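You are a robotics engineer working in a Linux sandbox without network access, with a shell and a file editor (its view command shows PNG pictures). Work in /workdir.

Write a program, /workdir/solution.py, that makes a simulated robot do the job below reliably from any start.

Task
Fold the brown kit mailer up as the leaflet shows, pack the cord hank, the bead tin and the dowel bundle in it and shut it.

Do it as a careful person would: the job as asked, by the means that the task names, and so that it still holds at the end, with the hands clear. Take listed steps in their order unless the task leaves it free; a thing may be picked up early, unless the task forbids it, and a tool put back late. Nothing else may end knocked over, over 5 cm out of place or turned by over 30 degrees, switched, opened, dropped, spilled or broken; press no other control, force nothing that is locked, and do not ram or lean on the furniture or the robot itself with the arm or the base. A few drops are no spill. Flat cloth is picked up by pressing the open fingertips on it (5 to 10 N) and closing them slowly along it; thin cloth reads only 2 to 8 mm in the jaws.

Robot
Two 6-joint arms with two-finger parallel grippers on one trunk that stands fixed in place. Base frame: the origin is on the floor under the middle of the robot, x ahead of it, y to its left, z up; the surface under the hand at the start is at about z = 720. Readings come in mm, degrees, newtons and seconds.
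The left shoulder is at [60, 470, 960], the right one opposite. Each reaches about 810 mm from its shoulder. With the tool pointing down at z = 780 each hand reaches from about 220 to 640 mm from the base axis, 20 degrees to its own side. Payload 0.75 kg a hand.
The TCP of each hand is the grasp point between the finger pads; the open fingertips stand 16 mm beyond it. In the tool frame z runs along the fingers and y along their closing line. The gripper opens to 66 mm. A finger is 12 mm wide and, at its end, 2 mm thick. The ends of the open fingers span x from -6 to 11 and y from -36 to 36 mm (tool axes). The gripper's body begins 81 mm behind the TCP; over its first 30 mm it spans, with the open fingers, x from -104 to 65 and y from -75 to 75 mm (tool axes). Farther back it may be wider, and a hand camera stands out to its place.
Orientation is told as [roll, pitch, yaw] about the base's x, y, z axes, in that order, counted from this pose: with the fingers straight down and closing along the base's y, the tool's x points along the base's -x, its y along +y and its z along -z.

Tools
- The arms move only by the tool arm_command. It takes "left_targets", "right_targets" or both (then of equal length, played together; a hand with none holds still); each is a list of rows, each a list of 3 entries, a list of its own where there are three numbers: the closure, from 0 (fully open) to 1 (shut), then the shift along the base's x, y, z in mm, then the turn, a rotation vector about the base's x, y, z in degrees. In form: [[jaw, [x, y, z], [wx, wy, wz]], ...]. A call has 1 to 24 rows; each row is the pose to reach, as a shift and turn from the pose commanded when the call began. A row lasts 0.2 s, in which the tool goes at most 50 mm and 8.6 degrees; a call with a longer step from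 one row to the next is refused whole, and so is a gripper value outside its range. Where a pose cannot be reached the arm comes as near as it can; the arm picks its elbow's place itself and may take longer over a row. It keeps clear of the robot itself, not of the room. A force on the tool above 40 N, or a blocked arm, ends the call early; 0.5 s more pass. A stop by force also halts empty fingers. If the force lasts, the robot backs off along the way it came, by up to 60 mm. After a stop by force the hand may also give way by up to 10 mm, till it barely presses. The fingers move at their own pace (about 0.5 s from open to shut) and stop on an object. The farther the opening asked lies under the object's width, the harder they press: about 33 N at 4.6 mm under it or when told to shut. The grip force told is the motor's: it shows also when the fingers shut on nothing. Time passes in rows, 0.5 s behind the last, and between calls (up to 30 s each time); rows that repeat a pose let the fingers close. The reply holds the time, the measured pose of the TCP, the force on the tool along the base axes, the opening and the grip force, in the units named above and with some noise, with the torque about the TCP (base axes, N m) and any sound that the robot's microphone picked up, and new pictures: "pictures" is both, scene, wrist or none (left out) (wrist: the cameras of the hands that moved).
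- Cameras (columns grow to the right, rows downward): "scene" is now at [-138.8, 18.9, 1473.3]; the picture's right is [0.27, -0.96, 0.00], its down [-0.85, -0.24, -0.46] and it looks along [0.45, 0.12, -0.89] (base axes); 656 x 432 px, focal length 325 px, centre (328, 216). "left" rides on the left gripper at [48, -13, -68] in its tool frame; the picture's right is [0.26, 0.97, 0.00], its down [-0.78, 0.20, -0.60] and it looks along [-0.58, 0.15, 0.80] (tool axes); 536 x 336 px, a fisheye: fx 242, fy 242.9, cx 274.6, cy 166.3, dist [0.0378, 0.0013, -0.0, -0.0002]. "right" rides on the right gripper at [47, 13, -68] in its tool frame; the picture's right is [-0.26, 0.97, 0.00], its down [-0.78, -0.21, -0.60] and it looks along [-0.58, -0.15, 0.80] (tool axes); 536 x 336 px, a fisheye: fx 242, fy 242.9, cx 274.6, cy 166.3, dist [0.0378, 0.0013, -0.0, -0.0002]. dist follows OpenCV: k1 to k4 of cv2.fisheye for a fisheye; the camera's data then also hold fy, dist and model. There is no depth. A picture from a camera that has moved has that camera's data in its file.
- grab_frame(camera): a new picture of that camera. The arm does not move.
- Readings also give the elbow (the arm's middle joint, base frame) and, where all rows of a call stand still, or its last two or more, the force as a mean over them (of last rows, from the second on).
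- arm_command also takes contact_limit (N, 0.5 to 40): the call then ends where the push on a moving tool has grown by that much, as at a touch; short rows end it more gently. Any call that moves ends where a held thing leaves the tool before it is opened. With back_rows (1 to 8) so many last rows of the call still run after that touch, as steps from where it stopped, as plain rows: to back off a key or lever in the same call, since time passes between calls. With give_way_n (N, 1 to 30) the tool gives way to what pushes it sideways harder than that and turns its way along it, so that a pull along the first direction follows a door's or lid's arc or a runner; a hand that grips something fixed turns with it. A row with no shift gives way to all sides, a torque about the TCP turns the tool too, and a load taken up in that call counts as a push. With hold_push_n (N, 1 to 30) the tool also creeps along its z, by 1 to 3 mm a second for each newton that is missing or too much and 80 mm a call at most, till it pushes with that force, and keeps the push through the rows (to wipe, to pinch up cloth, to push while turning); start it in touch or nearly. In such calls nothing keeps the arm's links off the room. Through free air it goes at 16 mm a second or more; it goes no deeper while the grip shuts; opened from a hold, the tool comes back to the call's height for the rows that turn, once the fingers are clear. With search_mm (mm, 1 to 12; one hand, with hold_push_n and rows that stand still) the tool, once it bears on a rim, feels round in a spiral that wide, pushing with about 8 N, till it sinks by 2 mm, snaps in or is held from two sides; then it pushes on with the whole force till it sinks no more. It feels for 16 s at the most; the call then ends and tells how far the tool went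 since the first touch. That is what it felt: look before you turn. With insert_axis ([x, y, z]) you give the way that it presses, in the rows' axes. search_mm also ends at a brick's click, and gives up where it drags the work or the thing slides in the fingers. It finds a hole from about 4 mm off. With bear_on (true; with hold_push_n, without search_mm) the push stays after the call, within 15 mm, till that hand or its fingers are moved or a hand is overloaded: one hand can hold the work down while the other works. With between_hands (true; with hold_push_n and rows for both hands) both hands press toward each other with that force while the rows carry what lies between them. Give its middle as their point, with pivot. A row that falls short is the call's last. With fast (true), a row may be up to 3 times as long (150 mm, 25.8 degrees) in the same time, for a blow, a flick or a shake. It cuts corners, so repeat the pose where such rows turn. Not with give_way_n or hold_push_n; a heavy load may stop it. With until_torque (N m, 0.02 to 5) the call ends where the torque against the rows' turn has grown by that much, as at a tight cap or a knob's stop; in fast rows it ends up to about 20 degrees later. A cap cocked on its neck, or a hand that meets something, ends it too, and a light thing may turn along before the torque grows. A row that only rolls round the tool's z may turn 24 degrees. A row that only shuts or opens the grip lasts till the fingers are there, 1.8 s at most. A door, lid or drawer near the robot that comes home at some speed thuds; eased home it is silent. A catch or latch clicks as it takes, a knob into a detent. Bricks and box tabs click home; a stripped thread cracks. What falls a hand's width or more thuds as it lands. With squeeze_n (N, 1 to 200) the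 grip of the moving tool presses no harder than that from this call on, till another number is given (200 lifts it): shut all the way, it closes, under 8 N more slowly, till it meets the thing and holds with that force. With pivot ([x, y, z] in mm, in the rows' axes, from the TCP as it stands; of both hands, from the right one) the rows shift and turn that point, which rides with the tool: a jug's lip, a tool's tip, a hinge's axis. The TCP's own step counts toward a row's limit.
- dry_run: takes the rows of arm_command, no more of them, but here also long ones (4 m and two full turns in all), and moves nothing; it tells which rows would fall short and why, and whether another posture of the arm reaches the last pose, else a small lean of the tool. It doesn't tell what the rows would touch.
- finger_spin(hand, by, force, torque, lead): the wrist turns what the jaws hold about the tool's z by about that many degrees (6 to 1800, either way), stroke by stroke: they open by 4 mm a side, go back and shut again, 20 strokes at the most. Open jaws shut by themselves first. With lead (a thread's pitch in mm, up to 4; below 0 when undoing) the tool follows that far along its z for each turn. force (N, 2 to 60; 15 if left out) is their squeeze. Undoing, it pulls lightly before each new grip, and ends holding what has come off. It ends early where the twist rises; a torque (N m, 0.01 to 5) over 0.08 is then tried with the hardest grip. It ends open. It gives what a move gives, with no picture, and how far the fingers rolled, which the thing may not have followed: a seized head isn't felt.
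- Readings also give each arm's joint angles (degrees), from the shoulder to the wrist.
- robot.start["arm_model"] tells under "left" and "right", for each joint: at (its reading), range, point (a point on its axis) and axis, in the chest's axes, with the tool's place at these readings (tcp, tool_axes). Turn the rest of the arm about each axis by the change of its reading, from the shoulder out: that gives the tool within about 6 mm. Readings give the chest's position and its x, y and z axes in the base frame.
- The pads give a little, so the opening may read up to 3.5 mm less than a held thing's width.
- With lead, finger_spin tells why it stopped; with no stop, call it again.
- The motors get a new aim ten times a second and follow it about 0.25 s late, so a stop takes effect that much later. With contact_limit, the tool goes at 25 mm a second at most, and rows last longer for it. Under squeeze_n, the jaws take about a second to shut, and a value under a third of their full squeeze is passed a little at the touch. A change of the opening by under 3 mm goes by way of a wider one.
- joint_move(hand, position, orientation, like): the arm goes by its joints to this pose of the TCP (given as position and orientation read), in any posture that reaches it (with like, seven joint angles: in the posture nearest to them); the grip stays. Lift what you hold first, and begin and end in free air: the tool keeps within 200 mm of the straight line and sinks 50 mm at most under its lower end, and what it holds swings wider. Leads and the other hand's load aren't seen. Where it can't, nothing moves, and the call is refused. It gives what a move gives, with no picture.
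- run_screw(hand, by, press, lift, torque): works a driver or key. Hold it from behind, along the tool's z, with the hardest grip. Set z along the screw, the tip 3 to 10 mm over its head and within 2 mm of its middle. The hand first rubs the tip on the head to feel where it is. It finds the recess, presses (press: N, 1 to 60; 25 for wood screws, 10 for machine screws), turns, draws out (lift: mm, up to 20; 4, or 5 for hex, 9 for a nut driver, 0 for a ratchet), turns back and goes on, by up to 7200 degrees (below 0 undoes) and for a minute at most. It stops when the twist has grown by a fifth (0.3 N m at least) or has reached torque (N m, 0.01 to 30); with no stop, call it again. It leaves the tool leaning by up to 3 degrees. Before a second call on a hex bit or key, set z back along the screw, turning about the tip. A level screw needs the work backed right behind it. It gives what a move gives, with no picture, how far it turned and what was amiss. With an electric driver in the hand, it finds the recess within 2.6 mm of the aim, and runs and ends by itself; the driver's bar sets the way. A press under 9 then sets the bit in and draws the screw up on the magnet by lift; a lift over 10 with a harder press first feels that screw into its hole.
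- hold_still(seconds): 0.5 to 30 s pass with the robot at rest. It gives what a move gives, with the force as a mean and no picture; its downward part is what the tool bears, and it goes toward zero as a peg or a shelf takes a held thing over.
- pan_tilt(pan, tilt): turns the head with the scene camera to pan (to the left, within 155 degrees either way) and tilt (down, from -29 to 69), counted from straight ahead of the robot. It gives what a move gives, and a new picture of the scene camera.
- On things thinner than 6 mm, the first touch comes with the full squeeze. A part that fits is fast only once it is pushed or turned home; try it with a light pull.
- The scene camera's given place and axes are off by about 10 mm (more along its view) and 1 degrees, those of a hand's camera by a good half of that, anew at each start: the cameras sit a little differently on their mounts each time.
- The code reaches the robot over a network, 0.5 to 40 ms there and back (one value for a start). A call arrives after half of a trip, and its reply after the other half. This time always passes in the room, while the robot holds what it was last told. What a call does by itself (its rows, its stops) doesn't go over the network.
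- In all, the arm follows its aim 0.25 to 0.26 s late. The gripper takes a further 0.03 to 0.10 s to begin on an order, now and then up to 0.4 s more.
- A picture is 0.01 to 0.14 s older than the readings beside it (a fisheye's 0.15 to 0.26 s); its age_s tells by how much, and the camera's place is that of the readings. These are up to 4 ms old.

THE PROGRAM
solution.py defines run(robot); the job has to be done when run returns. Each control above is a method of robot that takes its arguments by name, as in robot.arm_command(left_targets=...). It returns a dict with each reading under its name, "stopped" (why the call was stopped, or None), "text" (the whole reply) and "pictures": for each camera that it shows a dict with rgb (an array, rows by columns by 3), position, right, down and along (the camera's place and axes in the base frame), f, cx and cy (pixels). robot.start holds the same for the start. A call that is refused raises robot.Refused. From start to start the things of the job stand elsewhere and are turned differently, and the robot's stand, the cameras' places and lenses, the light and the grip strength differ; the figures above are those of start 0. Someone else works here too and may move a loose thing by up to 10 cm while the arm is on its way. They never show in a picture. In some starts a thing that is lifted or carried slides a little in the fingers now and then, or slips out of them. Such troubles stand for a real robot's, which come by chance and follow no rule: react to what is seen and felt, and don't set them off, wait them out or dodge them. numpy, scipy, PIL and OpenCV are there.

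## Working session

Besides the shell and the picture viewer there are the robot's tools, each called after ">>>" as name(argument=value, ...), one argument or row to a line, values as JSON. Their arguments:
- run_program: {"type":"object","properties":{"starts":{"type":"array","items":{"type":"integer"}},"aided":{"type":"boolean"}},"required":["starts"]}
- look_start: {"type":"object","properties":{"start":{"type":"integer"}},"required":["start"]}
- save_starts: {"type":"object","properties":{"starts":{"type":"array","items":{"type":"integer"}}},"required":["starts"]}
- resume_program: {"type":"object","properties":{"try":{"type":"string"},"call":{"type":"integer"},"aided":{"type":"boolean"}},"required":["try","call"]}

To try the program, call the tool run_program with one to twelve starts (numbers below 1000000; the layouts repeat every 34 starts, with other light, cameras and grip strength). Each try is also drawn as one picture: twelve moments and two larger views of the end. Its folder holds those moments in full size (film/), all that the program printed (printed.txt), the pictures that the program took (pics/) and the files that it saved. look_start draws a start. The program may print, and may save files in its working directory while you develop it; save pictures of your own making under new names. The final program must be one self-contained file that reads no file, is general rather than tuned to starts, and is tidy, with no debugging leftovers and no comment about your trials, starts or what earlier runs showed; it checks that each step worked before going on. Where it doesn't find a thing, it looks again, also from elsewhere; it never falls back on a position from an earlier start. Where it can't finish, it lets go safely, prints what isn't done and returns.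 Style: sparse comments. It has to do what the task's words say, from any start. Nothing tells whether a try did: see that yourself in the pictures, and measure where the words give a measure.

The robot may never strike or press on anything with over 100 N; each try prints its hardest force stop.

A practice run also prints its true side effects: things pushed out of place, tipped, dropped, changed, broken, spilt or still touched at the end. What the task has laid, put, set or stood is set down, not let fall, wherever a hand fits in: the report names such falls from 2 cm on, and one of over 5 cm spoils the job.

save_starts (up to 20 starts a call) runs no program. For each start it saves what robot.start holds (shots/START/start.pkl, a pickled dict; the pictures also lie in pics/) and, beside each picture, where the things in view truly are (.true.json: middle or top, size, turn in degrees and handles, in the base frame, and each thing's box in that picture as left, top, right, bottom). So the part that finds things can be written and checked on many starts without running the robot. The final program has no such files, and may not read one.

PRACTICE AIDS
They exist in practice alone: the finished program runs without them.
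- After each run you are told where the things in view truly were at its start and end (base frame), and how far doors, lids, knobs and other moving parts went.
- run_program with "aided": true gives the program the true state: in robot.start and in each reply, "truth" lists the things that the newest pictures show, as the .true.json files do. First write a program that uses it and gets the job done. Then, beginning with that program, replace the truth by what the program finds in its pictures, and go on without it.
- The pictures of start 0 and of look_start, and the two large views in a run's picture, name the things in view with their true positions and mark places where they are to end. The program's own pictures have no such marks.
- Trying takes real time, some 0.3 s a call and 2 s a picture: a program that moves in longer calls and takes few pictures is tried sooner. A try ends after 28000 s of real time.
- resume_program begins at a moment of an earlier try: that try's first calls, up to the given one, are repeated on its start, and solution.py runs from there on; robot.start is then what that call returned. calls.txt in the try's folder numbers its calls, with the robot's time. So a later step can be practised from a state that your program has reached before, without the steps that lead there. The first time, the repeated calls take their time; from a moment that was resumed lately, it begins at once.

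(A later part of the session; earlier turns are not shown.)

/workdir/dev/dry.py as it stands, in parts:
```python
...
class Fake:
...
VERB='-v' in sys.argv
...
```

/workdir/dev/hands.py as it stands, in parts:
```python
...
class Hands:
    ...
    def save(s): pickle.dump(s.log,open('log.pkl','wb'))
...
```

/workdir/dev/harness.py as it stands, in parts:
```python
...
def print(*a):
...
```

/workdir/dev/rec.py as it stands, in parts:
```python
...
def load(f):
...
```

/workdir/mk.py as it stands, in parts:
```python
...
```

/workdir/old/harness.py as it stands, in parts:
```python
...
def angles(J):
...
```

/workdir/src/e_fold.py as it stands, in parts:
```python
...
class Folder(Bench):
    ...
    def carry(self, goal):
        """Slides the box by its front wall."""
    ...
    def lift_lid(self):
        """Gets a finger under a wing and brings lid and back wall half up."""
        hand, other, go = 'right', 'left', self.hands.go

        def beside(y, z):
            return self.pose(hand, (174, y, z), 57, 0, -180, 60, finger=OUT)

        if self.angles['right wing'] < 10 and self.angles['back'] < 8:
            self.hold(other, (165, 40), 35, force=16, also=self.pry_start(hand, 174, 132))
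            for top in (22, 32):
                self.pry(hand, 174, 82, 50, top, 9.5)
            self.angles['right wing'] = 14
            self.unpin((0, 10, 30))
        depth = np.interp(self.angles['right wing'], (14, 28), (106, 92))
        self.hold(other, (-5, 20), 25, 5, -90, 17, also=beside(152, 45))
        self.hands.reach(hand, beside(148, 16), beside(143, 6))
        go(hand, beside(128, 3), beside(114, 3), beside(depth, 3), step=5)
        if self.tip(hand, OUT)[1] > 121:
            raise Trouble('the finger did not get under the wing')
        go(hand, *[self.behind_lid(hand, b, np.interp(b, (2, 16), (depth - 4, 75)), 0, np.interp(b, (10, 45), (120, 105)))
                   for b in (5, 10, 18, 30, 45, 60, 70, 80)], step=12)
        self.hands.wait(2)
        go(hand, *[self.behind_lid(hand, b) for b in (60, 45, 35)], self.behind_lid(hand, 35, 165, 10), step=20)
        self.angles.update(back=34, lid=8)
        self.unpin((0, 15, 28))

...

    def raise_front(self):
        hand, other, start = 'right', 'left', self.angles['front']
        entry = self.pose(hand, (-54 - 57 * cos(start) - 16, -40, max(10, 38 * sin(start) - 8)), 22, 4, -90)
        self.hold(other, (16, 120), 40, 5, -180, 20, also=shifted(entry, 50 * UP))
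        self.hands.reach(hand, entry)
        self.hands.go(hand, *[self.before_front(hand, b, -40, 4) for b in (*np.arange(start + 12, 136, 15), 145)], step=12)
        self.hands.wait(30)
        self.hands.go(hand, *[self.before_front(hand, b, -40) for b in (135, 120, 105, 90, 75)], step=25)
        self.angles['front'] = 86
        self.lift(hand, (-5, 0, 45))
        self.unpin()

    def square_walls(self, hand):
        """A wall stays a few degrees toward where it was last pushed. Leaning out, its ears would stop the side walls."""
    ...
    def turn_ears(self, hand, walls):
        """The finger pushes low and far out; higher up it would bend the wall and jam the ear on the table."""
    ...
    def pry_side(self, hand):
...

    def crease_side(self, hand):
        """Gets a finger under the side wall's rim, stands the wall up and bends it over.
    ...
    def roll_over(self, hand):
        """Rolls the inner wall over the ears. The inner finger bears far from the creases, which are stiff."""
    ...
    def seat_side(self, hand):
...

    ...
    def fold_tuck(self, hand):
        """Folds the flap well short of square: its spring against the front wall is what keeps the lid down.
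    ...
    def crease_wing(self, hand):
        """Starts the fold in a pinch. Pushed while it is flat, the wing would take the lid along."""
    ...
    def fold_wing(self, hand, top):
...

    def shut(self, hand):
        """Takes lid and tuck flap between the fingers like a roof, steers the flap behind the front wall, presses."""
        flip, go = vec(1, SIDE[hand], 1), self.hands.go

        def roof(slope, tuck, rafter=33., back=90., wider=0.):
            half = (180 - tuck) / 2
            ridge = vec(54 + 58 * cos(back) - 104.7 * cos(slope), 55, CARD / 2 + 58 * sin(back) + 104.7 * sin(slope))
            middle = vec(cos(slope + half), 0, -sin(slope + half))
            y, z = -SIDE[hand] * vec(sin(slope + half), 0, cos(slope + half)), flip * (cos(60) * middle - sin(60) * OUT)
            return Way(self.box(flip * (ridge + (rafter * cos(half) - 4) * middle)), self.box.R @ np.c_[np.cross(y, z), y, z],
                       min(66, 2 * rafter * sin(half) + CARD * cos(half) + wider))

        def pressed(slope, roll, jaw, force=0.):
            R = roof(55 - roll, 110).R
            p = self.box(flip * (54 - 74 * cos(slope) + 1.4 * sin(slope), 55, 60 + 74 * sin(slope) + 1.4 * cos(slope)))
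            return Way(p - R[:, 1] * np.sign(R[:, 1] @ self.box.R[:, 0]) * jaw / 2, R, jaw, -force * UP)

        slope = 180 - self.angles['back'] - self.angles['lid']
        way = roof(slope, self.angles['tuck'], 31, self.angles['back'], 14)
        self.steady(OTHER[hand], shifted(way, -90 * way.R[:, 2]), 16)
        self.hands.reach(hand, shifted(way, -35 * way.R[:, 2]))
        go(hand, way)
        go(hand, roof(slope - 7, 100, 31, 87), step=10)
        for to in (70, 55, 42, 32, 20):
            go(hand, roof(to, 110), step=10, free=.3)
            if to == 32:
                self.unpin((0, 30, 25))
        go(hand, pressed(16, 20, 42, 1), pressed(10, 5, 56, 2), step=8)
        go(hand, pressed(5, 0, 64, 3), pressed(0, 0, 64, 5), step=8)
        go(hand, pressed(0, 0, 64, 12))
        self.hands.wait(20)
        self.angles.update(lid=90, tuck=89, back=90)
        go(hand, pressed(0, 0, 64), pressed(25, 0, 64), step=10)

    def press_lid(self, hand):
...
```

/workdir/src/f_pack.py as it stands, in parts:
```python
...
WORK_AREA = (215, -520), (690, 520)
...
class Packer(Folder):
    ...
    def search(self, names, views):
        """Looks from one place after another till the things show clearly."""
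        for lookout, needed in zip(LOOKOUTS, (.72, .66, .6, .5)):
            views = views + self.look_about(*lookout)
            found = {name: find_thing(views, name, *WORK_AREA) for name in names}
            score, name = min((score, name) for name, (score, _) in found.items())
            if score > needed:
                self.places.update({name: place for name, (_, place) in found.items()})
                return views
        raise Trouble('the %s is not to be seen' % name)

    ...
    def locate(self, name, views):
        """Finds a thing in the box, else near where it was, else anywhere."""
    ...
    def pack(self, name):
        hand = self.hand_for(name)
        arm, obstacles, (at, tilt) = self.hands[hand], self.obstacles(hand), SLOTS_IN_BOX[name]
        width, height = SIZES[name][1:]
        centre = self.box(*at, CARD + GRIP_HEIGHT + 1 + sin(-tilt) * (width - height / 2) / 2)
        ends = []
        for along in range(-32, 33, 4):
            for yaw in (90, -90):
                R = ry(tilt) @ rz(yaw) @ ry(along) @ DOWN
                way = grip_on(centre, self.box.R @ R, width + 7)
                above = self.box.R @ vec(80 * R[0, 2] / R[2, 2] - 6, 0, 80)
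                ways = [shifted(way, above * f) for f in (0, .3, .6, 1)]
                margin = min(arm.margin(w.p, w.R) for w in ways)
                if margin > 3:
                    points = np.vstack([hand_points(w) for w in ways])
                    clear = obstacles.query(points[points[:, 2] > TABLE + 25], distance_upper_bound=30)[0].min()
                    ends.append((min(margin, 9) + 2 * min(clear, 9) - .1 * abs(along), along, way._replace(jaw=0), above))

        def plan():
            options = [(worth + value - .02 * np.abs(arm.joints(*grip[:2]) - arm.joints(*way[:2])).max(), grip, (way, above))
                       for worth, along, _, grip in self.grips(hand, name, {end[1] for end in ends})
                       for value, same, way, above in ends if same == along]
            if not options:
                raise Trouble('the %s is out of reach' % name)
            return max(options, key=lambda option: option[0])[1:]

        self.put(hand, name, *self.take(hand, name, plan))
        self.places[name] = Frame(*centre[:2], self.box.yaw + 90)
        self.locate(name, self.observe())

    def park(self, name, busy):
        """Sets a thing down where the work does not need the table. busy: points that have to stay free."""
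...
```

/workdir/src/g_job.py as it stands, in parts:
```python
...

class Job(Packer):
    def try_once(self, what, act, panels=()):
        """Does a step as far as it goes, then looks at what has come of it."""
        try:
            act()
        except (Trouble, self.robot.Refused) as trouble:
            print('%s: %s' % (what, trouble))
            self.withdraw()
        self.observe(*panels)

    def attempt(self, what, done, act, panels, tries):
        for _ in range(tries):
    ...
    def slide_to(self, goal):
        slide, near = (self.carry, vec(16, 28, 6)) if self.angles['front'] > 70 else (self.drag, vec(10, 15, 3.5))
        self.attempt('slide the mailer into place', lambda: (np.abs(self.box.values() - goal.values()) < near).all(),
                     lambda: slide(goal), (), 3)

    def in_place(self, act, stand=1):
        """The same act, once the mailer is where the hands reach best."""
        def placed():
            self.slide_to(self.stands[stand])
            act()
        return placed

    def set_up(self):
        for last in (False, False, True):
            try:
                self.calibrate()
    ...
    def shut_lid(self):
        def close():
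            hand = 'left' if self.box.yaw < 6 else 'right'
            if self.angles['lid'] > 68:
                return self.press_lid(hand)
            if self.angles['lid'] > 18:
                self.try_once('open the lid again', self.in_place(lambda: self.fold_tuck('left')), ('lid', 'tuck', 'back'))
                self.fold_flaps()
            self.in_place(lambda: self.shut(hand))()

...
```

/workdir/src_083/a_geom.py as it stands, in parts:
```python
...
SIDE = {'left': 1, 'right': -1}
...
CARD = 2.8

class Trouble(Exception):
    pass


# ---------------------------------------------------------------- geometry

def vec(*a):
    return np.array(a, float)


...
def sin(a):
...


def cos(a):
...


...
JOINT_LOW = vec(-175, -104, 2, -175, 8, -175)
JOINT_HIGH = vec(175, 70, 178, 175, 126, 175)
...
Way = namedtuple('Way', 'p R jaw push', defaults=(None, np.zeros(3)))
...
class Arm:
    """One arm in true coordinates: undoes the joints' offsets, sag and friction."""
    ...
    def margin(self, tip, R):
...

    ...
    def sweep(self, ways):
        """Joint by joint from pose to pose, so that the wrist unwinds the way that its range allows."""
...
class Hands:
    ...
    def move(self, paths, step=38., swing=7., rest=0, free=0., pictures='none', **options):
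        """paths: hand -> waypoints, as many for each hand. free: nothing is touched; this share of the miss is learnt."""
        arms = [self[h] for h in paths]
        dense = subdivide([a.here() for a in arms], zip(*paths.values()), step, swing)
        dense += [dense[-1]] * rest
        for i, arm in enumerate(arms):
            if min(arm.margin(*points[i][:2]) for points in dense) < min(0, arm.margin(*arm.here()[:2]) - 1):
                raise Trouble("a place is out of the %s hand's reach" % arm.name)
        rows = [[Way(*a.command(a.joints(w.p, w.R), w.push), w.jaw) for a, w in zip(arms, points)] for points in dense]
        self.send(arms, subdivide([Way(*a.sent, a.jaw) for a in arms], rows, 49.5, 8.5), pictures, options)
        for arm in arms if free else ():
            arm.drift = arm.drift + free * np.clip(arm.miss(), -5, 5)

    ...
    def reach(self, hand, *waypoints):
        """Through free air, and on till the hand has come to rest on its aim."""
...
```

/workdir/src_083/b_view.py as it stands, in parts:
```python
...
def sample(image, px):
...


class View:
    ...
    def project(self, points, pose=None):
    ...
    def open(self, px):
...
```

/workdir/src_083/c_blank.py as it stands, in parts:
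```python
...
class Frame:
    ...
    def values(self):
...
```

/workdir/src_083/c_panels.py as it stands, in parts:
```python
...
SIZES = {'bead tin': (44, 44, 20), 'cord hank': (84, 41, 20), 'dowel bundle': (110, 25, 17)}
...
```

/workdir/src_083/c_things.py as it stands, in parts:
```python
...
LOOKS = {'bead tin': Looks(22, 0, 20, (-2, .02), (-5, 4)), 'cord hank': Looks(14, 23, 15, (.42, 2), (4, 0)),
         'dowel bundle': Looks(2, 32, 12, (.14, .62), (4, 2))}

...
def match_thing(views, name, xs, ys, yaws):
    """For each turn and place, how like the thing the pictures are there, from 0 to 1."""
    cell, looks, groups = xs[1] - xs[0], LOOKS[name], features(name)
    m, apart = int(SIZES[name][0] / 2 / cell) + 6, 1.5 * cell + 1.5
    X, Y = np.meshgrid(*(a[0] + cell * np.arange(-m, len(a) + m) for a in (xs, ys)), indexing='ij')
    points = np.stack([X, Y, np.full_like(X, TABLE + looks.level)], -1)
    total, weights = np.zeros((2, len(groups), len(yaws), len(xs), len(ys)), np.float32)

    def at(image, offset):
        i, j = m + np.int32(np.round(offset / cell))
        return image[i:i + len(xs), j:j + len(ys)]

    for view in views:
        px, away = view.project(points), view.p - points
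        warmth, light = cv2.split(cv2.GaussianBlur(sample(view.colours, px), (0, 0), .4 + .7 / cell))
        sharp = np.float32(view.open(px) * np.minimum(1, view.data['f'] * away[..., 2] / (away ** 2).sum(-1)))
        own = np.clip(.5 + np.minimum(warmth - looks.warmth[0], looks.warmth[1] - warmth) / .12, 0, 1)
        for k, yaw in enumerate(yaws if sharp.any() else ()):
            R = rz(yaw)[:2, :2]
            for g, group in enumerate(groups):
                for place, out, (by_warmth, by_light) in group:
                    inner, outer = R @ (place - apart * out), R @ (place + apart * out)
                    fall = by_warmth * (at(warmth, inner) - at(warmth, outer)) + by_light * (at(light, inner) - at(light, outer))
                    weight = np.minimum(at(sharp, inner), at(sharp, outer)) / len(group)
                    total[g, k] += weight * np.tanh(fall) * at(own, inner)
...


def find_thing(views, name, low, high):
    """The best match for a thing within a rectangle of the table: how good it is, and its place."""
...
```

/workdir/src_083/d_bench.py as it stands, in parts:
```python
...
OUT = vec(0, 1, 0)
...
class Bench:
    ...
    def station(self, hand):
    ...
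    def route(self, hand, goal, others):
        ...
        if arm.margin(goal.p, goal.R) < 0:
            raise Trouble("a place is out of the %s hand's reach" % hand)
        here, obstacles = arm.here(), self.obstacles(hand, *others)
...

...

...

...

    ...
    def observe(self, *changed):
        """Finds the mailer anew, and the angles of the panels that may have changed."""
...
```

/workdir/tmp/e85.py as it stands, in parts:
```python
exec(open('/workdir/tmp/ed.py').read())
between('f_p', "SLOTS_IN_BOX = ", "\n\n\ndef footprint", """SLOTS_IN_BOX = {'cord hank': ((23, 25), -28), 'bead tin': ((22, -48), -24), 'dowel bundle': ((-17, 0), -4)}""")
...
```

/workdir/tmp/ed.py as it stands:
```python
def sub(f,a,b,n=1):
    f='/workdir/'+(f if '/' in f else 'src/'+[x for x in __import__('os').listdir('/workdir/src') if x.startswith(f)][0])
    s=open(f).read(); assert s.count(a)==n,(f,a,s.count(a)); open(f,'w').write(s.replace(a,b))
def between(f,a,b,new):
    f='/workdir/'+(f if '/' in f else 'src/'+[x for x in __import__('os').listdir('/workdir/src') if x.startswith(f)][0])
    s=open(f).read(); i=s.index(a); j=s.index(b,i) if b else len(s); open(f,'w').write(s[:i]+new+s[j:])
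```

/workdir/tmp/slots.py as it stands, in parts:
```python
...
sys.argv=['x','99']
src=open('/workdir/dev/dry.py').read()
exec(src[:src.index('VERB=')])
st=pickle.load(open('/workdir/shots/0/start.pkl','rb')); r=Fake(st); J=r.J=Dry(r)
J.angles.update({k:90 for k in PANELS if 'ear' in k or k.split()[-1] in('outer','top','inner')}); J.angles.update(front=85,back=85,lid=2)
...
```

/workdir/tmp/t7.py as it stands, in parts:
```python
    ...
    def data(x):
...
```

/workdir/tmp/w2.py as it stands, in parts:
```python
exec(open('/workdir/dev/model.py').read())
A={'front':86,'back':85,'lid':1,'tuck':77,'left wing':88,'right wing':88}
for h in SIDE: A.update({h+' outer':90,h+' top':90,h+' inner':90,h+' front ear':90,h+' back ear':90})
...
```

View /workdir/tmp/m.png

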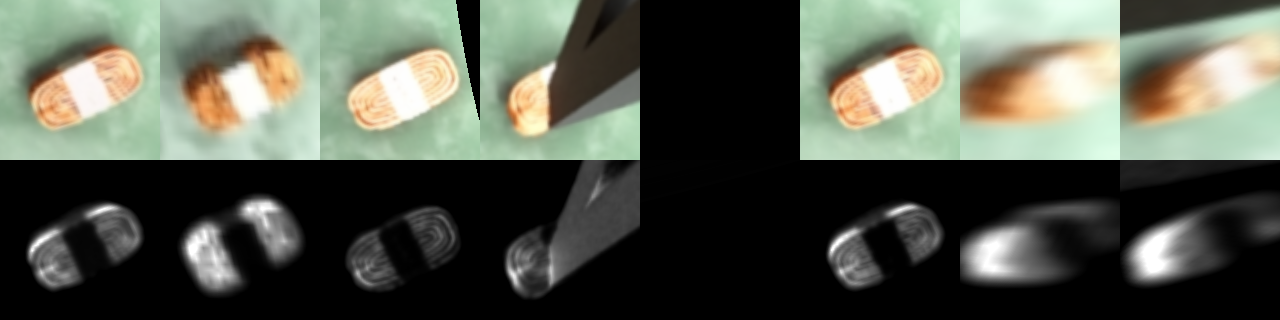

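```bash
cd /workdir && cat > tmp/warm.py <<'E'
exec(open('/workdir/dev/rec.py').read())
out=[]
for f in sorted(glob.glob('/workdir/runs/*/survey*.pkl')):
    try: r=load(f)
    except Exception as e: print(f,e); continue
    for n in ('cord hank','dowel bundle'):
        if n not in r['tplace']: continue
        c=r['tplace'][n]
        s,pl=find_thing(r['views'],n,c[:2]-18,c[:2]+18)
        L,W,_=SIZES[n]
        P=pl(np.array([(s*x,y,LOOKS[n].level) for s in (1,-1) for x in np.linspace(LOOKS[n].band/2+6,L/2-9,6) for y in np.linspace(-W/2+7,W/2-7,5)]))
        for v in r['views']:
            p=v.project(P); away=v.p-pl.origin
            if v.open(p).mean()>.95 and v.data['f']*away[2]/(away@away)>.4:
                rgb=sample(v.rgb,p[None])[0]; w=sample(v.colours,p[None])[0]
                out.append((n=='cord hank',v.arm is not None,*np.median(w,0),*np.median(rgb,0)))
np.save('/workdir/tmp/warm.npy',out)
E
time python3 tmp/warm.py; python3 - <<'E'
import numpy as np
a=np.load('/workdir/tmp/warm.npy')
for hank in (1,0):
    for arm in (1,0):
        b=a[(a[:,0]==hank)&(a[:,1]==arm)]
        print('hank' if hank else 'dowel','hand' if arm else 'scene',len(b))
        for lo in np.arange(3.6,5.6,.15):
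            c=b[(b[:,3]>=lo)&(b[:,3]<lo+.15)]
            if len(c): print('  light %.2f n=%d'%(lo,len(c)),np.round(np.percentile(c[:,2],(0,10,50,90,100)),2))
E
```

```text
hank hand 144
  light 3.60 n=1 [1.03 1.03 1.03 1.03 1.03]
  light 3.75 n=3 [1.   1.01 1.05 1.13 1.15]
  light 3.90 n=4 [1.07 1.08 1.13 1.18 1.18]
  light 4.05 n=2 [1.15 1.16 1.19 1.23 1.24]
  light 4.20 n=2 [1.15 1.16 1.19 1.22 1.22]
  light 4.35 n=4 [0.5  0.69 1.13 1.15 1.15]
  light 4.50 n=1 [1.06 1.06 1.06 1.06 1.06]
  light 4.65 n=3 [1.01 1.01 1.01 1.03 1.03]
  light 4.80 n=30 [0.39 0.85 0.94 1.   1.04]
  light 4.95 n=18 [0.73 0.79 0.87 0.97 0.98]
  light 5.10 n=42 [0.67 0.68 0.79 0.87 0.97]
  light 5.25 n=28 [0.4  0.49 0.62 0.73 0.89]
  light 5.40 n=6 [0.25 0.32 0.47 0.51 0.52]
hank scene 0
dowel hand 154
  light 4.05 n=5 [0.28 0.3  0.46 0.5  0.52]
  light 4.20 n=3 [0.33 0.36 0.5  0.51 0.51]
  light 4.35 n=5 [0.39 0.39 0.46 0.49 0.49]
  light 4.50 n=11 [0.36 0.37 0.46 0.56 0.63]
  light 4.65 n=30 [0.29 0.31 0.38 0.52 0.66]
  light 4.80 n=37 [0.25 0.31 0.43 0.51 0.56]
  light 4.95 n=33 [0.27 0.3  0.38 0.47 0.52]
  light 5.10 n=27 [0.25 0.32 0.35 0.4  0.51]
  light 5.25 n=3 [0.31 0.31 0.31 0.37 0.38]
dowel scene 0
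real	1m26.651s
user	1m26.418s
sys	0m0.285s
```

```bash
cd /workdir && cat > tmp/evs.py <<'E'
import sys
exec(open('/workdir/dev/rec.py').read())
mode=sys.argv[1]
src=open('/workdir/src/c_things.py').read()
if 'a' in mode: src=src.replace("        sharp = np.float32(","        warmth = warmth * np.float32(np.interp(light, (5, 5.2, 5.32, 5.42, 5.5), (1, 1.15, 1.45, 1.9, 2.6)))\n        sharp = np.float32(")
if 'b' in mode: src=src.replace("        own = ","        sharp *= np.float32(np.interp(cv2.blur(light, (int(40 / cell),) * 2), (5.1, 5.4), (1, .25)))\n        own = ")
src=src.replace("(.14, .62)","(.14, .68)") if 'a' in mode else src
exec(src)
xs,ys=(np.arange(a,b,3.) for a,b in zip(*WORK_AREA)); X,Y=np.meshgrid(xs,ys,indexing='ij')
res=[]
for f in sorted(glob.glob('/workdir/runs/08[2-9]*/survey_0[0-3]*.pkl')):
    r=load(f); row=[]
    for n in SIZES:
        s=match_thing(r['views'][:6],n,xs,ys,np.arange(0,180,10) if LOOKS[n].band else [0]).max(0)
        c=r['tplace'][n]; near=np.hypot(X-c[0],Y-c[1])<22
        row+=[s[near].max(),s[~near].max()]
    res.append((f.split('/')[3],row))
a=np.array([r for _,r in res]); np.set_printoptions(precision=2)
print(mode,len(a))
for i,n in enumerate(SIZES): print(n,'true lowest',np.sort(a[:,2*i])[:6],'false highest',np.sort(a[:,2*i+1])[-4:],'least lead',np.sort(a[:,2*i]-a[:,2*i+1])[:3])
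E
(python3 tmp/evs.py 0 > tmp/d0.txt; python3 tmp/evs.py b >> tmp/d0.txt) & (python3 tmp/evs.py a > tmp/d1.txt; python3 tmp/evs.py ab >> tmp/d1.txt); wait; cat tmp/d0.txt tmp/d1.txt
```

```text
0 31
bead tin true lowest [0.62 0.71 0.79 0.81 0.83 0.84] false highest [0.46 0.47 0.49 0.52] least lead [0.2  0.38 0.38]
cord hank true lowest [0.35 0.63 0.74 0.75 0.76 0.77] false highest [0.48 0.48 0.49 0.49] least lead [0.1  0.3  0.32]
dowel bundle true lowest [0.71 0.73 0.76 0.77 0.77 0.77] false highest [0.44 0.44 0.5  0.55] least lead [0.27 0.33 0.38]
b 31
bead tin true lowest [0.73 0.83 0.83 0.85 0.87 0.87] false highest [0.46 0.5  0.5  0.54] least lead [0.29 0.38 0.41]
cord hank true lowest [0.46 0.68 0.74 0.78 0.79 0.8 ] false highest [0.48 0.48 0.49 0.5 ] least lead [0.17 0.31 0.32]
dowel bundle true lowest [0.71 0.73 0.76 0.77 0.77 0.77] false highest [0.45 0.45 0.51 0.52] least lead [0.31 0.35 0.38]
a 31
bead tin true lowest [0.6  0.74 0.8  0.83 0.87 0.88] false highest [0.48 0.49 0.49 0.53] least lead [0.13 0.36 0.39]
cord hank true lowest [0.76 0.8  0.83 0.84 0.85 0.85] false highest [0.48 0.48 0.49 0.56] least lead [0.3  0.32 0.36]
dowel bundle true lowest [0.71 0.74 0.76 0.77 0.77 0.77] false highest [0.44 0.46 0.47 0.55] least lead [0.35 0.35 0.37]
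ab 31
bead tin true lowest [0.73 0.83 0.87 0.88 0.9  0.91] false highest [0.51 0.51 0.52 0.55] least lead [0.22 0.37 0.42]
cord hank true lowest [0.75 0.8  0.83 0.84 0.85 0.86] false highest [0.49 0.49 0.49 0.58] least lead [0.28 0.32 0.36]
dowel bundle true lowest [0.71 0.74 0.76 0.77 0.77 0.77] false highest [0.44 0.46 0.47 0.56] least lead [0.34 0.36 0.37]
```

```bash
cd /workdir && python3 - <<'E'
exec(open('/workdir/tmp/ed.py').read())
sub('c_things', """        sharp = np.float32(view.open(px) * np.minimum(1, view.data['f'] * away[..., 2] / (away ** 2).sum(-1)))
""", """        sharp = np.float32(view.open(px) * np.minimum(1, view.data['f'] * away[..., 2] / (away ** 2).sum(-1)))
        # Glare pales the colours, and a washed-out patch tells little.
        warmth *= np.interp(light, (5, 5.2, 5.32, 5.42, 5.5), (1, 1.15, 1.45, 1.9, 2.6))
        sharp *= np.interp(cv2.blur(light, (int(40 / cell),) * 2), (5.1, 5.4), (1, .25))
""")
sub('c_things', "(.14, .62)", "(.14, .68)")
sub('f_pack', "(.72, .66, .6, .5)", "(.72, .66, .6, .55)")
E
cat dev/dry.py; python3 dev/lg.py 084_start34 84 96 'F|B' | cut -c1-250;  python3 dev/lg.py 084_start49 262 274 'lO|lT|lI' | cut -c1-250
```

```text
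# offline pass over layouts: ideal arms, no contact; reports reach problems and clearances
import sys,pickle,glob,json,time,traceback
exec(''.join(open(f).read() for f in sorted(glob.glob('/workdir/src/*.py'))))
np.set_printoptions(precision=1,suppress=True,linewidth=200)
class Fake:
    Refused=KeyError
    def __init__(s,st): s.start=st; s.r=dict(st); s.clock=0; s.n=0; s.out=[]; s.stuck={}
    def arm_command(s,**kw):
        J=s.J; f=sys._getframe(1); names=[]
        while f: names.append(f.f_code.co_name); loc=f.f_locals if f.f_code.co_name in('take','put') else locals().get('loc'); f=f.f_back
        for h in SIDE:
            a=J.hands[h]; p,R=forward(h,a.aim); s.r[h+'_position']=p; s.r[h+'_orientation']=Rotation.from_matrix(R@DOWN).as_euler('xyz',degrees=True)
            if h+'_targets' in kw:
                g=66*(1-kw[h+'_targets'][-1][0]); n=len(kw[h+'_targets'])
                if g<.5: g=SIZES[loc['name']][1] if loc else 8.4 if 'latch' in names or 'steady' in names else 2.8
                s.r[h+'_finger_gap']=g
        s.clock+=.5+.2*n; s.n+=1; who=[x for x in names if x not in('send','move','go','reach','lift','travel','views','hold')][0]
        P=[hand_points(J.hands[h].here()) for h in SIDE]; d=cKDTree(P[0]).query(P[1],distance_upper_bound=40)[0].min()
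        if d<18: s.out.append('%s hands %.0f'%(who,d))
        for h,p in zip(SIDE,P):
            d=np.hypot(np.maximum(p[:,0]-168,0),np.maximum(p[:,2]-880,0)).min()
            if d<8: s.out.append('%s %s deck %.0f'%(who,h,d))
        return dict(s.r,stopped=None,text='heard: click, click' if 'latch' in names and s.r['left_finger_gap']==8.4 or s.r['right_finger_gap']==8.4 else '',pictures={h:None for h in SIDE})
    def hold_still(s,seconds): s.clock+=seconds; return dict(s.r,stopped=None,text='')
class Dry(Job):
    def views(s,goals): s.travel(goals); return []
    def look_down(s): return None
    def fit(s,views,changed): return s.box,s.angles
    def locate(s,name,views): pass
    def route(s,hand,goal,others):
        path=Job.route(s,hand,goal,others); ob=s.obstacles(hand,*others); load=SIZES.get(s.hands.carrying) if s.hands[hand].jaw<1 else None
        r=[s.room([w],ob,15,load) for w in [s.hands[hand].here()]+path]
        if min(r)<min(7,r[0]-1.5,r[-1]-1.5): s.robot.out.append('route %s %s %.0f (%.0f %.0f)'%(sys._getframe(3).f_code.co_name,hand,min(r),r[0],r[-1]))
        return path
    def pry(s,hand,x,crease,length,top,force):
        s.hands.go(hand,s.pry_start(hand,x,crease+length),*[s.pose(hand,(x,crease+length*cos(a),length*sin(a)),6,jaw=56,finger=OUT) for a in (0,top)])
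    def withdraw(s): raise RuntimeError(traceback.format_exc()[-700:])
    def park(s,name,busy):
        was=s.places[name].values(); Job.park(s,name,busy); s.robot.out.append('park %s %s>%s'%(name[:4],np.int32(was),np.int32(s.places[name].values())))
    def put(s,hand,name,way,above):
        Job.put(s,hand,name,way,above)
        if VERB: print('   put',name,s.box.local(way.p),s.box.R.T@way.R[:,2],s.box.R.T@way.R[:,0])
VERB='-v' in sys.argv
for k in [int(a) for a in sys.argv[1:] if a.isdigit()] or range(34):
    st=pickle.load(open(f'/workdir/shots/{k}/start.pkl','rb')); T={}
    for f in glob.glob(f'/workdir/shots/{k}/pics/*.true.json'):
        d=json.load(open(f))
        for t in (d if isinstance(d,list) else d.get('things',d)): T[t['name']]=t
    r=Fake(st); J=r.J=Dry(r); m=T['brown kit mailer']; J.box=Frame(*m['centre'][:2],m['yaw']+90); t0=time.time()
    J.places={n:Frame(*T[n]['centre'][:2],T[n]['yaw']) for n in SIZES}
    J.clutter=np.array([(327,600,TABLE)]+[(*t['centre'][:2],TABLE) for n,t in T.items() if 'peg' in n])
    J.far=max(580,J.box(np.c_[OUTLINE,OUTLINE[:,0]*0])[:,0].max(),max(footprint(n,p)[:,0].max() for n,p in J.places.items()))
    J.calibrate=lambda:(J.press_card(J.box),J.leave_card(),[])[2]; J.survey=lambda:None; J.observe=lambda *a:(J.views({h:J.station(h) for h in SIDE}),J.angles.update(J.fixed))[0]
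    try:
        J.hands.move({h:[Way(vec(330,330*SIDE[h],950),DOWN,66)] for h in SIDE})
        for what,step in Job.STEPS: step(J)
    except Exception as e: r.out.append('FAIL %s: %s'%(what,e if isinstance(e,(RuntimeError,Trouble)) else traceback.format_exc()[-600:]))
    print(k,'%d calls %.0f s cpu %.0f:'%(r.n,r.clock,time.time()-t0),'; '.join(dict.fromkeys(r.out)),flush=True)
84 look_down:1069 box 300 13 721 1/0
85 travel:1004 L(1 165 46.0)e(1 -0 1)f(-4 6 3)g0 R(0 -166 45.5)e(0 -1 1)f(-6 -7 2)g0 box 300 13 721 1/0
86 press_card:1029 L(2 164 17.2)e(2 -1 3)f(0 -1 4)g0 R(1 -165 15.6)e(1 0 2)f(-1 -1 4)g0 box 300 13 721 1/0
87 press_card:1030 L(-1 165 2.3)e(-1 0 -2)f(-0 0 9)g0 R(1 -166 2.6)e(1 -1 -1)f(1 1 6)g0 box 300 13 721 1/0
88 press_card:1032 L(-0 165 2.2)e(-0 0 -0)f(1 0 23)g0 R(1 -166 2.4)e(1 -1 -0)f(2 1 20)g0 box 300 13 722 1/0
89 press_card:1032 L(-0 165 2.2)e(-0 0 -0)f(-2 4 22)g0 R(1 -166 2.4)e(1 -1 -0)f(1 1 21)g0 box 300 13 722 1/0
90 drag:1154 L(-88 167 2.3)e(-88 2 0)f(6 -6 0)g0 R(-84 -165 2.3)e(-85 1 -0)f(7 6 1)g0 box 309 13 722 1/0 stopped in row 4 (left hand): the force on the tool passed its limit at 40 N (the readings are from after the stop); the commanded pose is now th
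91 withdraw:1061 L(-7 165 69.9)e(-8 0 -2)f(2 0 -5)g0 box 308 13 722 1/0
92 withdraw:1061 R(-6 -166 71.1)e(-7 -1 -1)f(1 0 -6)g0 box 308 13 722 1/0
93 travel:1004 L(-83 144 172.9)e(-8 1 -4)f(6 -6 -1)g66 R(-83 -145 174.0)e(-8 -2 -3)f(6 8 -2)g66 box 308 13 722 1/0
94 look_down:1069 box 308 13 722 1/0
95 travel:1004 L(-7 165 44.4)e(-7 0 -1)f(-5 6 1)g0 R(-5 -166 44.2)e(-5 -1 -1)f(-6 -7 2)g0 box 308 13 722 1/0
96 press_card:1029 L(-7 166 12.9)e(-7 1 -1)f(-3 2 4)g0 R(-5 -166 15.0)e(-5 -1 1)f(-1 -2 3)g0 box 308 13 722 1/0
262 hold:1011 R(1 -38 11.7)e(1 0 2)f(-3 -3 4)g0 box 400 -15 721 3/0 lT=1
263 hold:1012 R(0 -38 3.0)e(0 -0 -0)f(4 4 26)g0 box 400 -15 721 3/0 lT=1
264 pry:1203 L(3 193 14.6)e(3 -2 3)f(0 0 4)g56 box 400 -15 721 3/0 lT=1
265 pry:1203 L(-1 197 10.2)e(-1 2 -2)f(3 -2 1)g56 box 400 -15 721 3/0 lT=1
266 pry:1203 L(-0 196 11.2)e(-0 1 -1)f(-5 5 1)g56 box 400 -15 721 3/0 lT=1
267 pry:1204 L(-1 196 1.2)e(-1 1 -2)f(3 -2 7)g56 box 400 -15 721 3/0 lT=1
268 pry:1209 L(-2 185 1.5)e(-2 0 0)f(-6 14 8)g58 box 400 -15 721 4/0 lT=1
269 pry:1209 L(-1 185 1.4)e(0 0 -0)f(7 3 -5)g58 box 400 -15 721 4/0 lT=1
270 pry:1216 L(-1 183 7.3)e(1 1 -12)f(-4 3 3)g56 box 400 -19 721 3/0 lI=1 lO=1 lT=1 stopped in row 4 (right hand): the force on the tool passed its limit at 40 N (the readings are from after the stop); the commanded pose is now the measured one
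271 withdraw:1061 L(-2 188 72.5)e(-1 0 -5)f(2 -2 -7)g66 box 400 -19 721 3/0 lI=1 lT=1
272 withdraw:1061 R(-10 -53 68.1)e(-2 -2 -5)f(8 8 -6)g0 box 400 -19 721 3/0 lI=1 lT=1
273 travel:1004 L(-77 146 170.3)e(-2 3 -7)f(7 -6 -3)g66 R(-46 -112 138.6)e(29 31 -38)f(10 7 -3)g66 box 400 -19 721 3/0
274 travel:1004 L(-77 146 170.4)e(-2 3 -7)f(7 -5 -3)g66 R(-78 -145 170.9)e(-3 -2 -6)f(9 5 -4)g66 box 400 -19 721 3/0 lI=1 lT=1
```

```bash
cd /workdir && cat > tmp/reach.py <<'E'
import sys,itertools
_s=open('/workdir/dev/dry.py').read(); exec(_s[:_s.index("VERB='-v'")]); VERB=False
st=pickle.load(open('/workdir/shots/0/start.pkl','rb'))
class Quick(Dry):
    def route(s,hand,goal,others):
        if s.hands[hand].margin(goal.p,goal.R)<0: raise Trouble('goal')
        return s.hands[hand].sweep([goal])
U=dict(front=86,back=85,lid=0); E=dict(U,**{h+' '+w+' ear':88 for h in SIDE for w in ('front','back')})
S=dict(E,**{h+' '+p:90 for h in SIDE for p in ('outer','top','inner')}); S['back']=84
acts=[('raise_front',dict(back=84,front=38),lambda J:J.raise_front()),('square',E,lambda J:J.square_walls('left')),('tuck',S,lambda J:J.fold_tuck('left'))]
for h in SIDE:
    acts+=[('ears'+h[0],U,lambda J,h=h:J.turn_ears(h,['back','front'])),('pry'+h[0],E,lambda J,h=h:J.pry_side(h)),('crease'+h[0],E,lambda J,h=h:J.crease_side(h)),
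       ('roll'+h[0],E,lambda J,h=h:J.roll_over(h)),('seat'+h[0],S,lambda J,h=h:J.seat_side(h)),('cw'+h[0],dict(S,tuck=64),lambda J,h=h:J.crease_wing(h)),
       ('fw'+h[0],dict(S,tuck=64,**{h+' wing':36}),lambda J,h=h:J.fold_wing(h,160)),('shut'+h[0],dict(S,tuck=64,**{'left wing':93,'right wing':93}),lambda J,h=h:J.shut(h)),
       ('press'+h[0],dict(S,tuck=88,lid=80),lambda J,h=h:J.press_lid(h))]
acts+=[('carry',U,lambda J:J.carry(Frame(402,0,0)))]
import itertools
poses=[(402,0,0)]+list(itertools.product((386,418),(-48,-20,10,38),(-6,6))) if sys.argv[1]=='a' else list(itertools.product((390,414),(-25,25),(-4,4)))
for pose in poses:
    low={}
    for name,ang,act in acts:
        r=Fake(st); J=r.J=Quick(r); J.box=Frame(*pose); J.angles.update(ang); worst=[99]
        J.hands.move({h:J.hands[h].sweep([J.station(h)])[-1:] for h in SIDE})
        for a in J.hands.arms.values():
            def command(q,push,a=a): worst[0]=min(worst[0],(q-JOINT_LOW).min(),(JOINT_HIGH-q).min()); return Arm.command(a,q,push)
            a.command=command
        try: act(J)
        except Trouble as t: worst[0]=-9
        if worst[0]<4: low[name]=round(worst[0])
    print(pose,low,flush=True)
E
python3 tmp/reach.py a > tmp/d0.txt 2>&1 & python3 tmp/reach.py b > tmp/d1.txt 2>&1; wait; cat tmp/d0.txt; echo; cat tmp/d1.txt
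```

```text
(402, 0, 0) {}
(386, -48, -6) {'shutl': 1}
(386, -48, 6) {'carry': 2}
(386, -20, -6) {}
(386, -20, 6) {}
(386, 10, -6) {}
(386, 10, 6) {}
(386, 38, -6) {'carry': 3}
(386, 38, 6) {'shutr': 2}
(418, -48, -6) {'shutl': -9}
(418, -48, 6) {'shutr': -9}
(418, -20, -6) {'shutl': -9}
(418, -20, 6) {'shutr': -9}
(418, 10, -6) {'shutl': -9}
(418, 10, 6) {'shutr': -9}
(418, 38, -6) {'shutl': -9}
(418, 38, 6) {'shutr': -9}

(390, -25, -4) {}
(390, -25, 4) {'carry': 4}
(390, 25, -4) {'carry': 4}
(390, 25, 4) {}
(414, -25, -4) {'shutl': -9}
(414, -25, 4) {'shutr': 4}
(414, 25, -4) {'shutl': 4}
(414, 25, 4) {'shutr': -9}
```

```bash
cd /workdir && python3 - <<'E'
import pickle,glob,itertools
for d in sorted(glob.glob('runs/08[34]_start*')):
    L=pickle.load(open(d+'/log.pkl','rb')); seq=[]
    for e in L:
        w=[x.split(':')[0] for x in e['where']]
        k=[x for x in w if x in('carry','drag','shut','press_lid','pack','park','fold_wing','crease_wing','fold_tuck','roll_over','latch','crease_side','pry_side','turn_ears','raise_front','lift_front','raise_back','lift_lid','observe')]
        if k: seq.append(k[-1] if k[-1]!='pack' else 'pack')
    print(d[5:],' '.join({'carry':'CARRY','press_lid':'PRESS','latch':'LATCH'}.get(k,''.join(p[0] for p in k.split('_')) if '_' in k else k[:4]) for k,_ in itertools.groupby(seq) if k!='observe'))
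E
```

```text
083_start21 park drag ll drag rb lf rf rf te te ps cs ro ps cs ro LATCH pack ft cw fw cw fw shut
083_start22 park drag ll drag rb lf rf te te ps cs ro ps cs ro pack ft cw fw cw fw shut
083_start24 park drag ll drag rb lf rf te te ps cs ro ps cs ro pack ft cw fw cw fw shut
083_start25 park drag ll drag rb lf rf rf te te ps cs ro ps ps ps cs ro pack ft cw fw cw fw shut
083_start26 park drag ll drag rb lf rf te te ps cs ro ps cs ro pack ft cw fw cw fw shut
083_start27 park drag ll drag rb lf rf rf te te ps cs ro LATCH ps cs ro pack ft cw fw cw fw shut
083_start28 park drag drag ll drag rb lf rf rf te te ps cs ro ps cs ro ro pack ft cw fw cw fw shut
083_start29 park park drag drag ll ll drag drag rb lf rf rf te te ps ps cs ro ps cs ro pack ft cw fw cw fw shut
083_start31 park drag drag ll drag rb lf rf rf te te ps ps cs ro ps cs ro pack ft cw fw cw fw shut
083_start33 park drag drag ll drag rb lf rf rf te te ps ps cs ro ps cs ro pack ft cw fw cw fw shut PRESS
084_start34 park drag ll drag drag rb lf rf te te ps cs ro ps cs ro pack ft cw fw cw fw shut
084_start35 drag drag drag ll drag drag rb lf rf te te ps cs ro ps ps cs ro pack ft cw fw cw fw shut
084_start38 park drag ll drag rb lf rf rf te te ps cs ro ps cs ro ro pack CARRY ft cw fw cw fw shut
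084_start41 park drag ll drag rb lf rf te te ps cs ro ps cs ro pack ft cw fw cw fw shut
084_start43 
084_start45 park drag ll drag drag rb lf rf te te ps ps cs ro ro ps cs ro ro pack ft cw fw cw fw shut
084_start47 park drag ll ll ll drag rb lf rf te te ps cs ro ps cs ro pack ft cw fw cw fw shut
084_start48 park drag ll drag rb lf rf te te ps cs ro ps cs ro pack ft cw fw cw fw shut
084_start49 park drag ll drag rb lf rf te te ps cs ro ps ps cs ro pack ft cw fw cw fw shut
084_start57 park drag ll drag rb lf rf te te ps cs ro ps cs ro pack ft cw fw cw fw shut
084_start64 park drag drag ll drag rb lf rf te te ps cs ro ps cs ro pack ft cw fw cw fw shut
084_start66 park drag drag ll ll ll drag rb lf rf te te ps cs ro ps cs ro pack ft cw fw cw fw
```

```bash
cd /workdir && python3 - <<'E'
exec(open('/workdir/tmp/ed.py').read())
sub('a_geom', """class Trouble(Exception):
    pass
""", """class Trouble(Exception):
    pass


class OutOfReach(Trouble):
    pass
""")
sub('a_geom', """raise Trouble("a place is out of the %s hand's reach" % arm.name)""", """raise OutOfReach("a place is out of the %s hand's reach" % arm.name)""")
sub('d_bench', """raise Trouble("a place is out of the %s hand's reach" % hand)""", """raise OutOfReach("a place is out of the %s hand's reach" % hand)""")
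between('e_fold', "    def shut(self, hand):", "        def pressed(slope, roll, jaw, force=0.):", '''    def roof(self, hand, slope, tuck, rafter=33., back=90., wider=0.):
        """The fingers on lid and tuck flap, which stand between them like a roof."""
        flip, half = vec(1, SIDE[hand], 1), (180 - tuck) / 2
        ridge = vec(54 + 58 * cos(back) - 104.7 * cos(slope), 55, CARD / 2 + 58 * sin(back) + 104.7 * sin(slope))
        middle = vec(cos(slope + half), 0, -sin(slope + half))
        y, z = -SIDE[hand] * vec(sin(slope + half), 0, cos(slope + half)), flip * (cos(60) * middle - sin(60) * OUT)
        return Way(self.box(flip * (ridge + (rafter * cos(half) - 4) * middle)), self.box.R @ np.c_[np.cross(y, z), y, z],
                   min(66, 2 * rafter * sin(half) + CARD * cos(half) + wider))

    def shut(self):
        """Brings the lid down, steers the tuck flap behind the front wall and presses."""
        start, go = 180 - self.angles['back'] - self.angles['lid'], self.hands.go
        entries = {h: self.roof(h, start, self.angles['tuck'], 31, self.angles['back'], 14) for h in SIDE}
        hand = max(SIDE, key=lambda h: self.hands[h].margin(*entries[h][:2]))
        way, flip = entries[hand], vec(1, SIDE[hand], 1)

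''')
sub('e_fold', "R = roof(55 - roll, 110).R", "R = self.roof(hand, 55 - roll, 110).R")
sub('e_fold', """        slope = 180 - self.angles['back'] - self.angles['lid']
        way = roof(slope, self.angles['tuck'], 31, self.angles['back'], 14)
""", "")
sub('e_fold', "go(hand, roof(slope - 7, 100, 31, 87), step=10)", "go(hand, self.roof(hand, start - 7, 100, 31, 87), step=10)")
sub('e_fold', """        for to in (70, 55, 42, 32, 20):
            go(hand, roof(to, 110), step=10, free=.3)
            if to == 32:""", """        for slope in (70, 55, 42, 32, 20):
            go(hand, self.roof(hand, slope, 110), step=10, free=.3)
            if slope == 32:""")
sub('g_job', """            hand = 'left' if self.box.yaw < 6 else 'right'
            if self.angles['lid'] > 68:
                return self.press_lid(hand)""", """            if self.angles['lid'] > 68:
                return self.press_lid('left')""")
sub('g_job', "self.in_place(lambda: self.shut(hand))()", "self.in_place(self.shut)()")
sub('g_job', """            self.slide_to(self.stands[stand])
            act()
""", """            self.slide_to(self.stands[stand])
            try:
                act()
            except OutOfReach:
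                self.leeway = .5
                raise
""")
sub('g_job', "< near).all(),", "< near * self.leeway).all(),")
sub('g_job', """class Job(Packer):
""", """class Job(Packer):
    leeway = 1.

""")
sub('f_pack', """        self.locate(name, self.observe())

    def park""", """        views = self.observe()
        with suppress(Trouble):  # if it shows nowhere, it lies where the fingers let go of it
            self.locate(name, views)

    def park""")
E
sed -i "s/lambda J,h=h:J.shut(h))/lambda J,h=h:J.shut())/" tmp/reach.py
cat > tmp/r2.py <<'E'
_s=open('/workdir/tmp/reach.py').read(); exec(_s[:_s.index("import itertools\nposes")])
for pose in [(402,0,0)]+list(itertools.product((386,418),(-48,0,38),(-6,-2,0,2,6))):
    r=Fake(st); J=r.J=Quick(r); J.box=Frame(*pose); J.angles.update(dict(S,tuck=64,**{'left wing':93,'right wing':93})); worst=[99]
    ent={h:J.hands[h].margin(*J.roof(h,96,64,31,84,14)[:2]) for h in SIDE}
    J.hands.move({h:J.hands[h].sweep([J.station(h)])[-1:] for h in SIDE})
    for a in J.hands.arms.values():
        def command(q,push,a=a):
            m=np.minimum(q-JOINT_LOW,JOINT_HIGH-q)
            if m.min()<worst[0]: worst[:]=m.min(),a.name,m.argmin(),r.n
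            return Arm.command(a,q,push)
        a.command=command
    try: J.shut()
    except Trouble as t: worst[0]=-9
    print(pose,np.round(list(ent.values())),worst)
E
python3 tmp/r2.py
```

```text
(402, 0, 0) [13. 13.] [np.float64(12.575089847221676), 'left', np.int64(1), 1]
(386, -48, -6) [ 3. 24.] [np.float64(18.253901429344786), 'left', np.int64(4), 13]
(386, -48, -2) [ 9. 21.] [np.float64(16.250805545100018), 'left', np.int64(4), 4]
(386, -48, 0) [11. 19.] [np.float64(15.416708338793534), 'left', np.int64(4), 5]
(386, -48, 2) [13. 17.] [np.float64(14.709745687345013), 'left', np.int64(4), 4]
(386, -48, 6) [17. 14.] [np.float64(11.176228562191), 'left', np.int64(3), 14]
(386, 0, -6) [ 9. 21.] [np.float64(15.275864961707807), 'left', np.int64(4), 4]
(386, 0, -2) [14. 18.] [np.float64(12.883727131908259), 'left', np.int64(4), 4]
(386, 0, 0) [16. 16.] [np.float64(11.822663424623503), 'right', np.int64(4), 4]
(386, 0, 2) [18. 14.] [np.float64(12.883727131908259), 'right', np.int64(4), 4]
(386, 0, 6) [21.  9.] [np.float64(15.275864961707807), 'right', np.int64(4), 4]
(386, 38, -6) [13. 18.] [np.float64(12.097117206594874), 'right', np.int64(3), 14]
(386, 38, -2) [17. 14.] [np.float64(13.805491776812222), 'right', np.int64(4), 13]
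(386, 38, 0) [18. 12.] [np.float64(14.559105534377967), 'right', np.int64(4), 4]
(386, 38, 2) [20. 10.] [np.float64(15.437619764247781), 'right', np.int64(4), 5]
(386, 38, 6) [23.  5.] [np.float64(17.519384099406423), 'right', np.int64(4), 4]
(418, -48, -6) [-12.  19.] [np.float64(18.909548500631985), 'right', np.int64(1), 7]
(418, -48, -2) [-0. 15.] [np.float64(14.253654773429332), 'right', np.int64(1), 1]
(418, -48, 0) [ 4. 13.] [np.float64(11.402955349067398), 'right', np.int64(1), 1]
(418, -48, 2) [ 7. 11.] [np.float64(8.162585564699768), 'right', np.int64(1), 1]
(418, -48, 6) [12.  7.] [np.float64(11.642150292609443), 'left', np.int64(1), 7]
(418, 0, -6) [ 1. 16.] [np.float64(15.858810129177101), 'right', np.int64(1), 7]
(418, 0, -2) [ 7. 12.] [np.float64(11.839323771815998), 'right', np.int64(1), 7]
(418, 0, 0) [10. 10.] [np.float64(8.630111970105816), 'left', np.int64(1), 1]
(418, 0, 2) [12.  7.] [np.float64(11.839323771815998), 'left', np.int64(1), 7]
(418, 0, 6) [16.  1.] [np.float64(15.858810129177101), 'left', np.int64(1), 7]
(418, 38, -6) [ 6. 13.] [np.float64(12.639588473467882), 'right', np.int64(1), 7]
(418, 38, -2) [11.  8.] [np.float64(7.588152707608131), 'left', np.int64(1), 1]
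(418, 38, 0) [13.  5.] [np.float64(10.935617802926643), 'left', np.int64(1), 1]
(418, 38, 2) [15.  2.] [np.float64(13.857519651762956), 'left', np.int64(1), 1]
(418, 38, 6) [ 18. -12.] [np.float64(18.354158380819342), 'left', np.int64(1), 7]
```

```bash
cd /workdir && ./mk.py && python3 dev/dry.py 32 9 2>&1 | tail
```

```text
32 350 calls 924 s cpu 8: park cord [ 580  199 -103]>[530 230  90]; park bead [309 169  80]>[310 290   0]; roll_over hands 15
9 341 calls 913 s cpu 7: park dowe [ 532 -147  -83]>[ 540 -270   45]; roll_over hands 15; put hands 12; put hands 11
```

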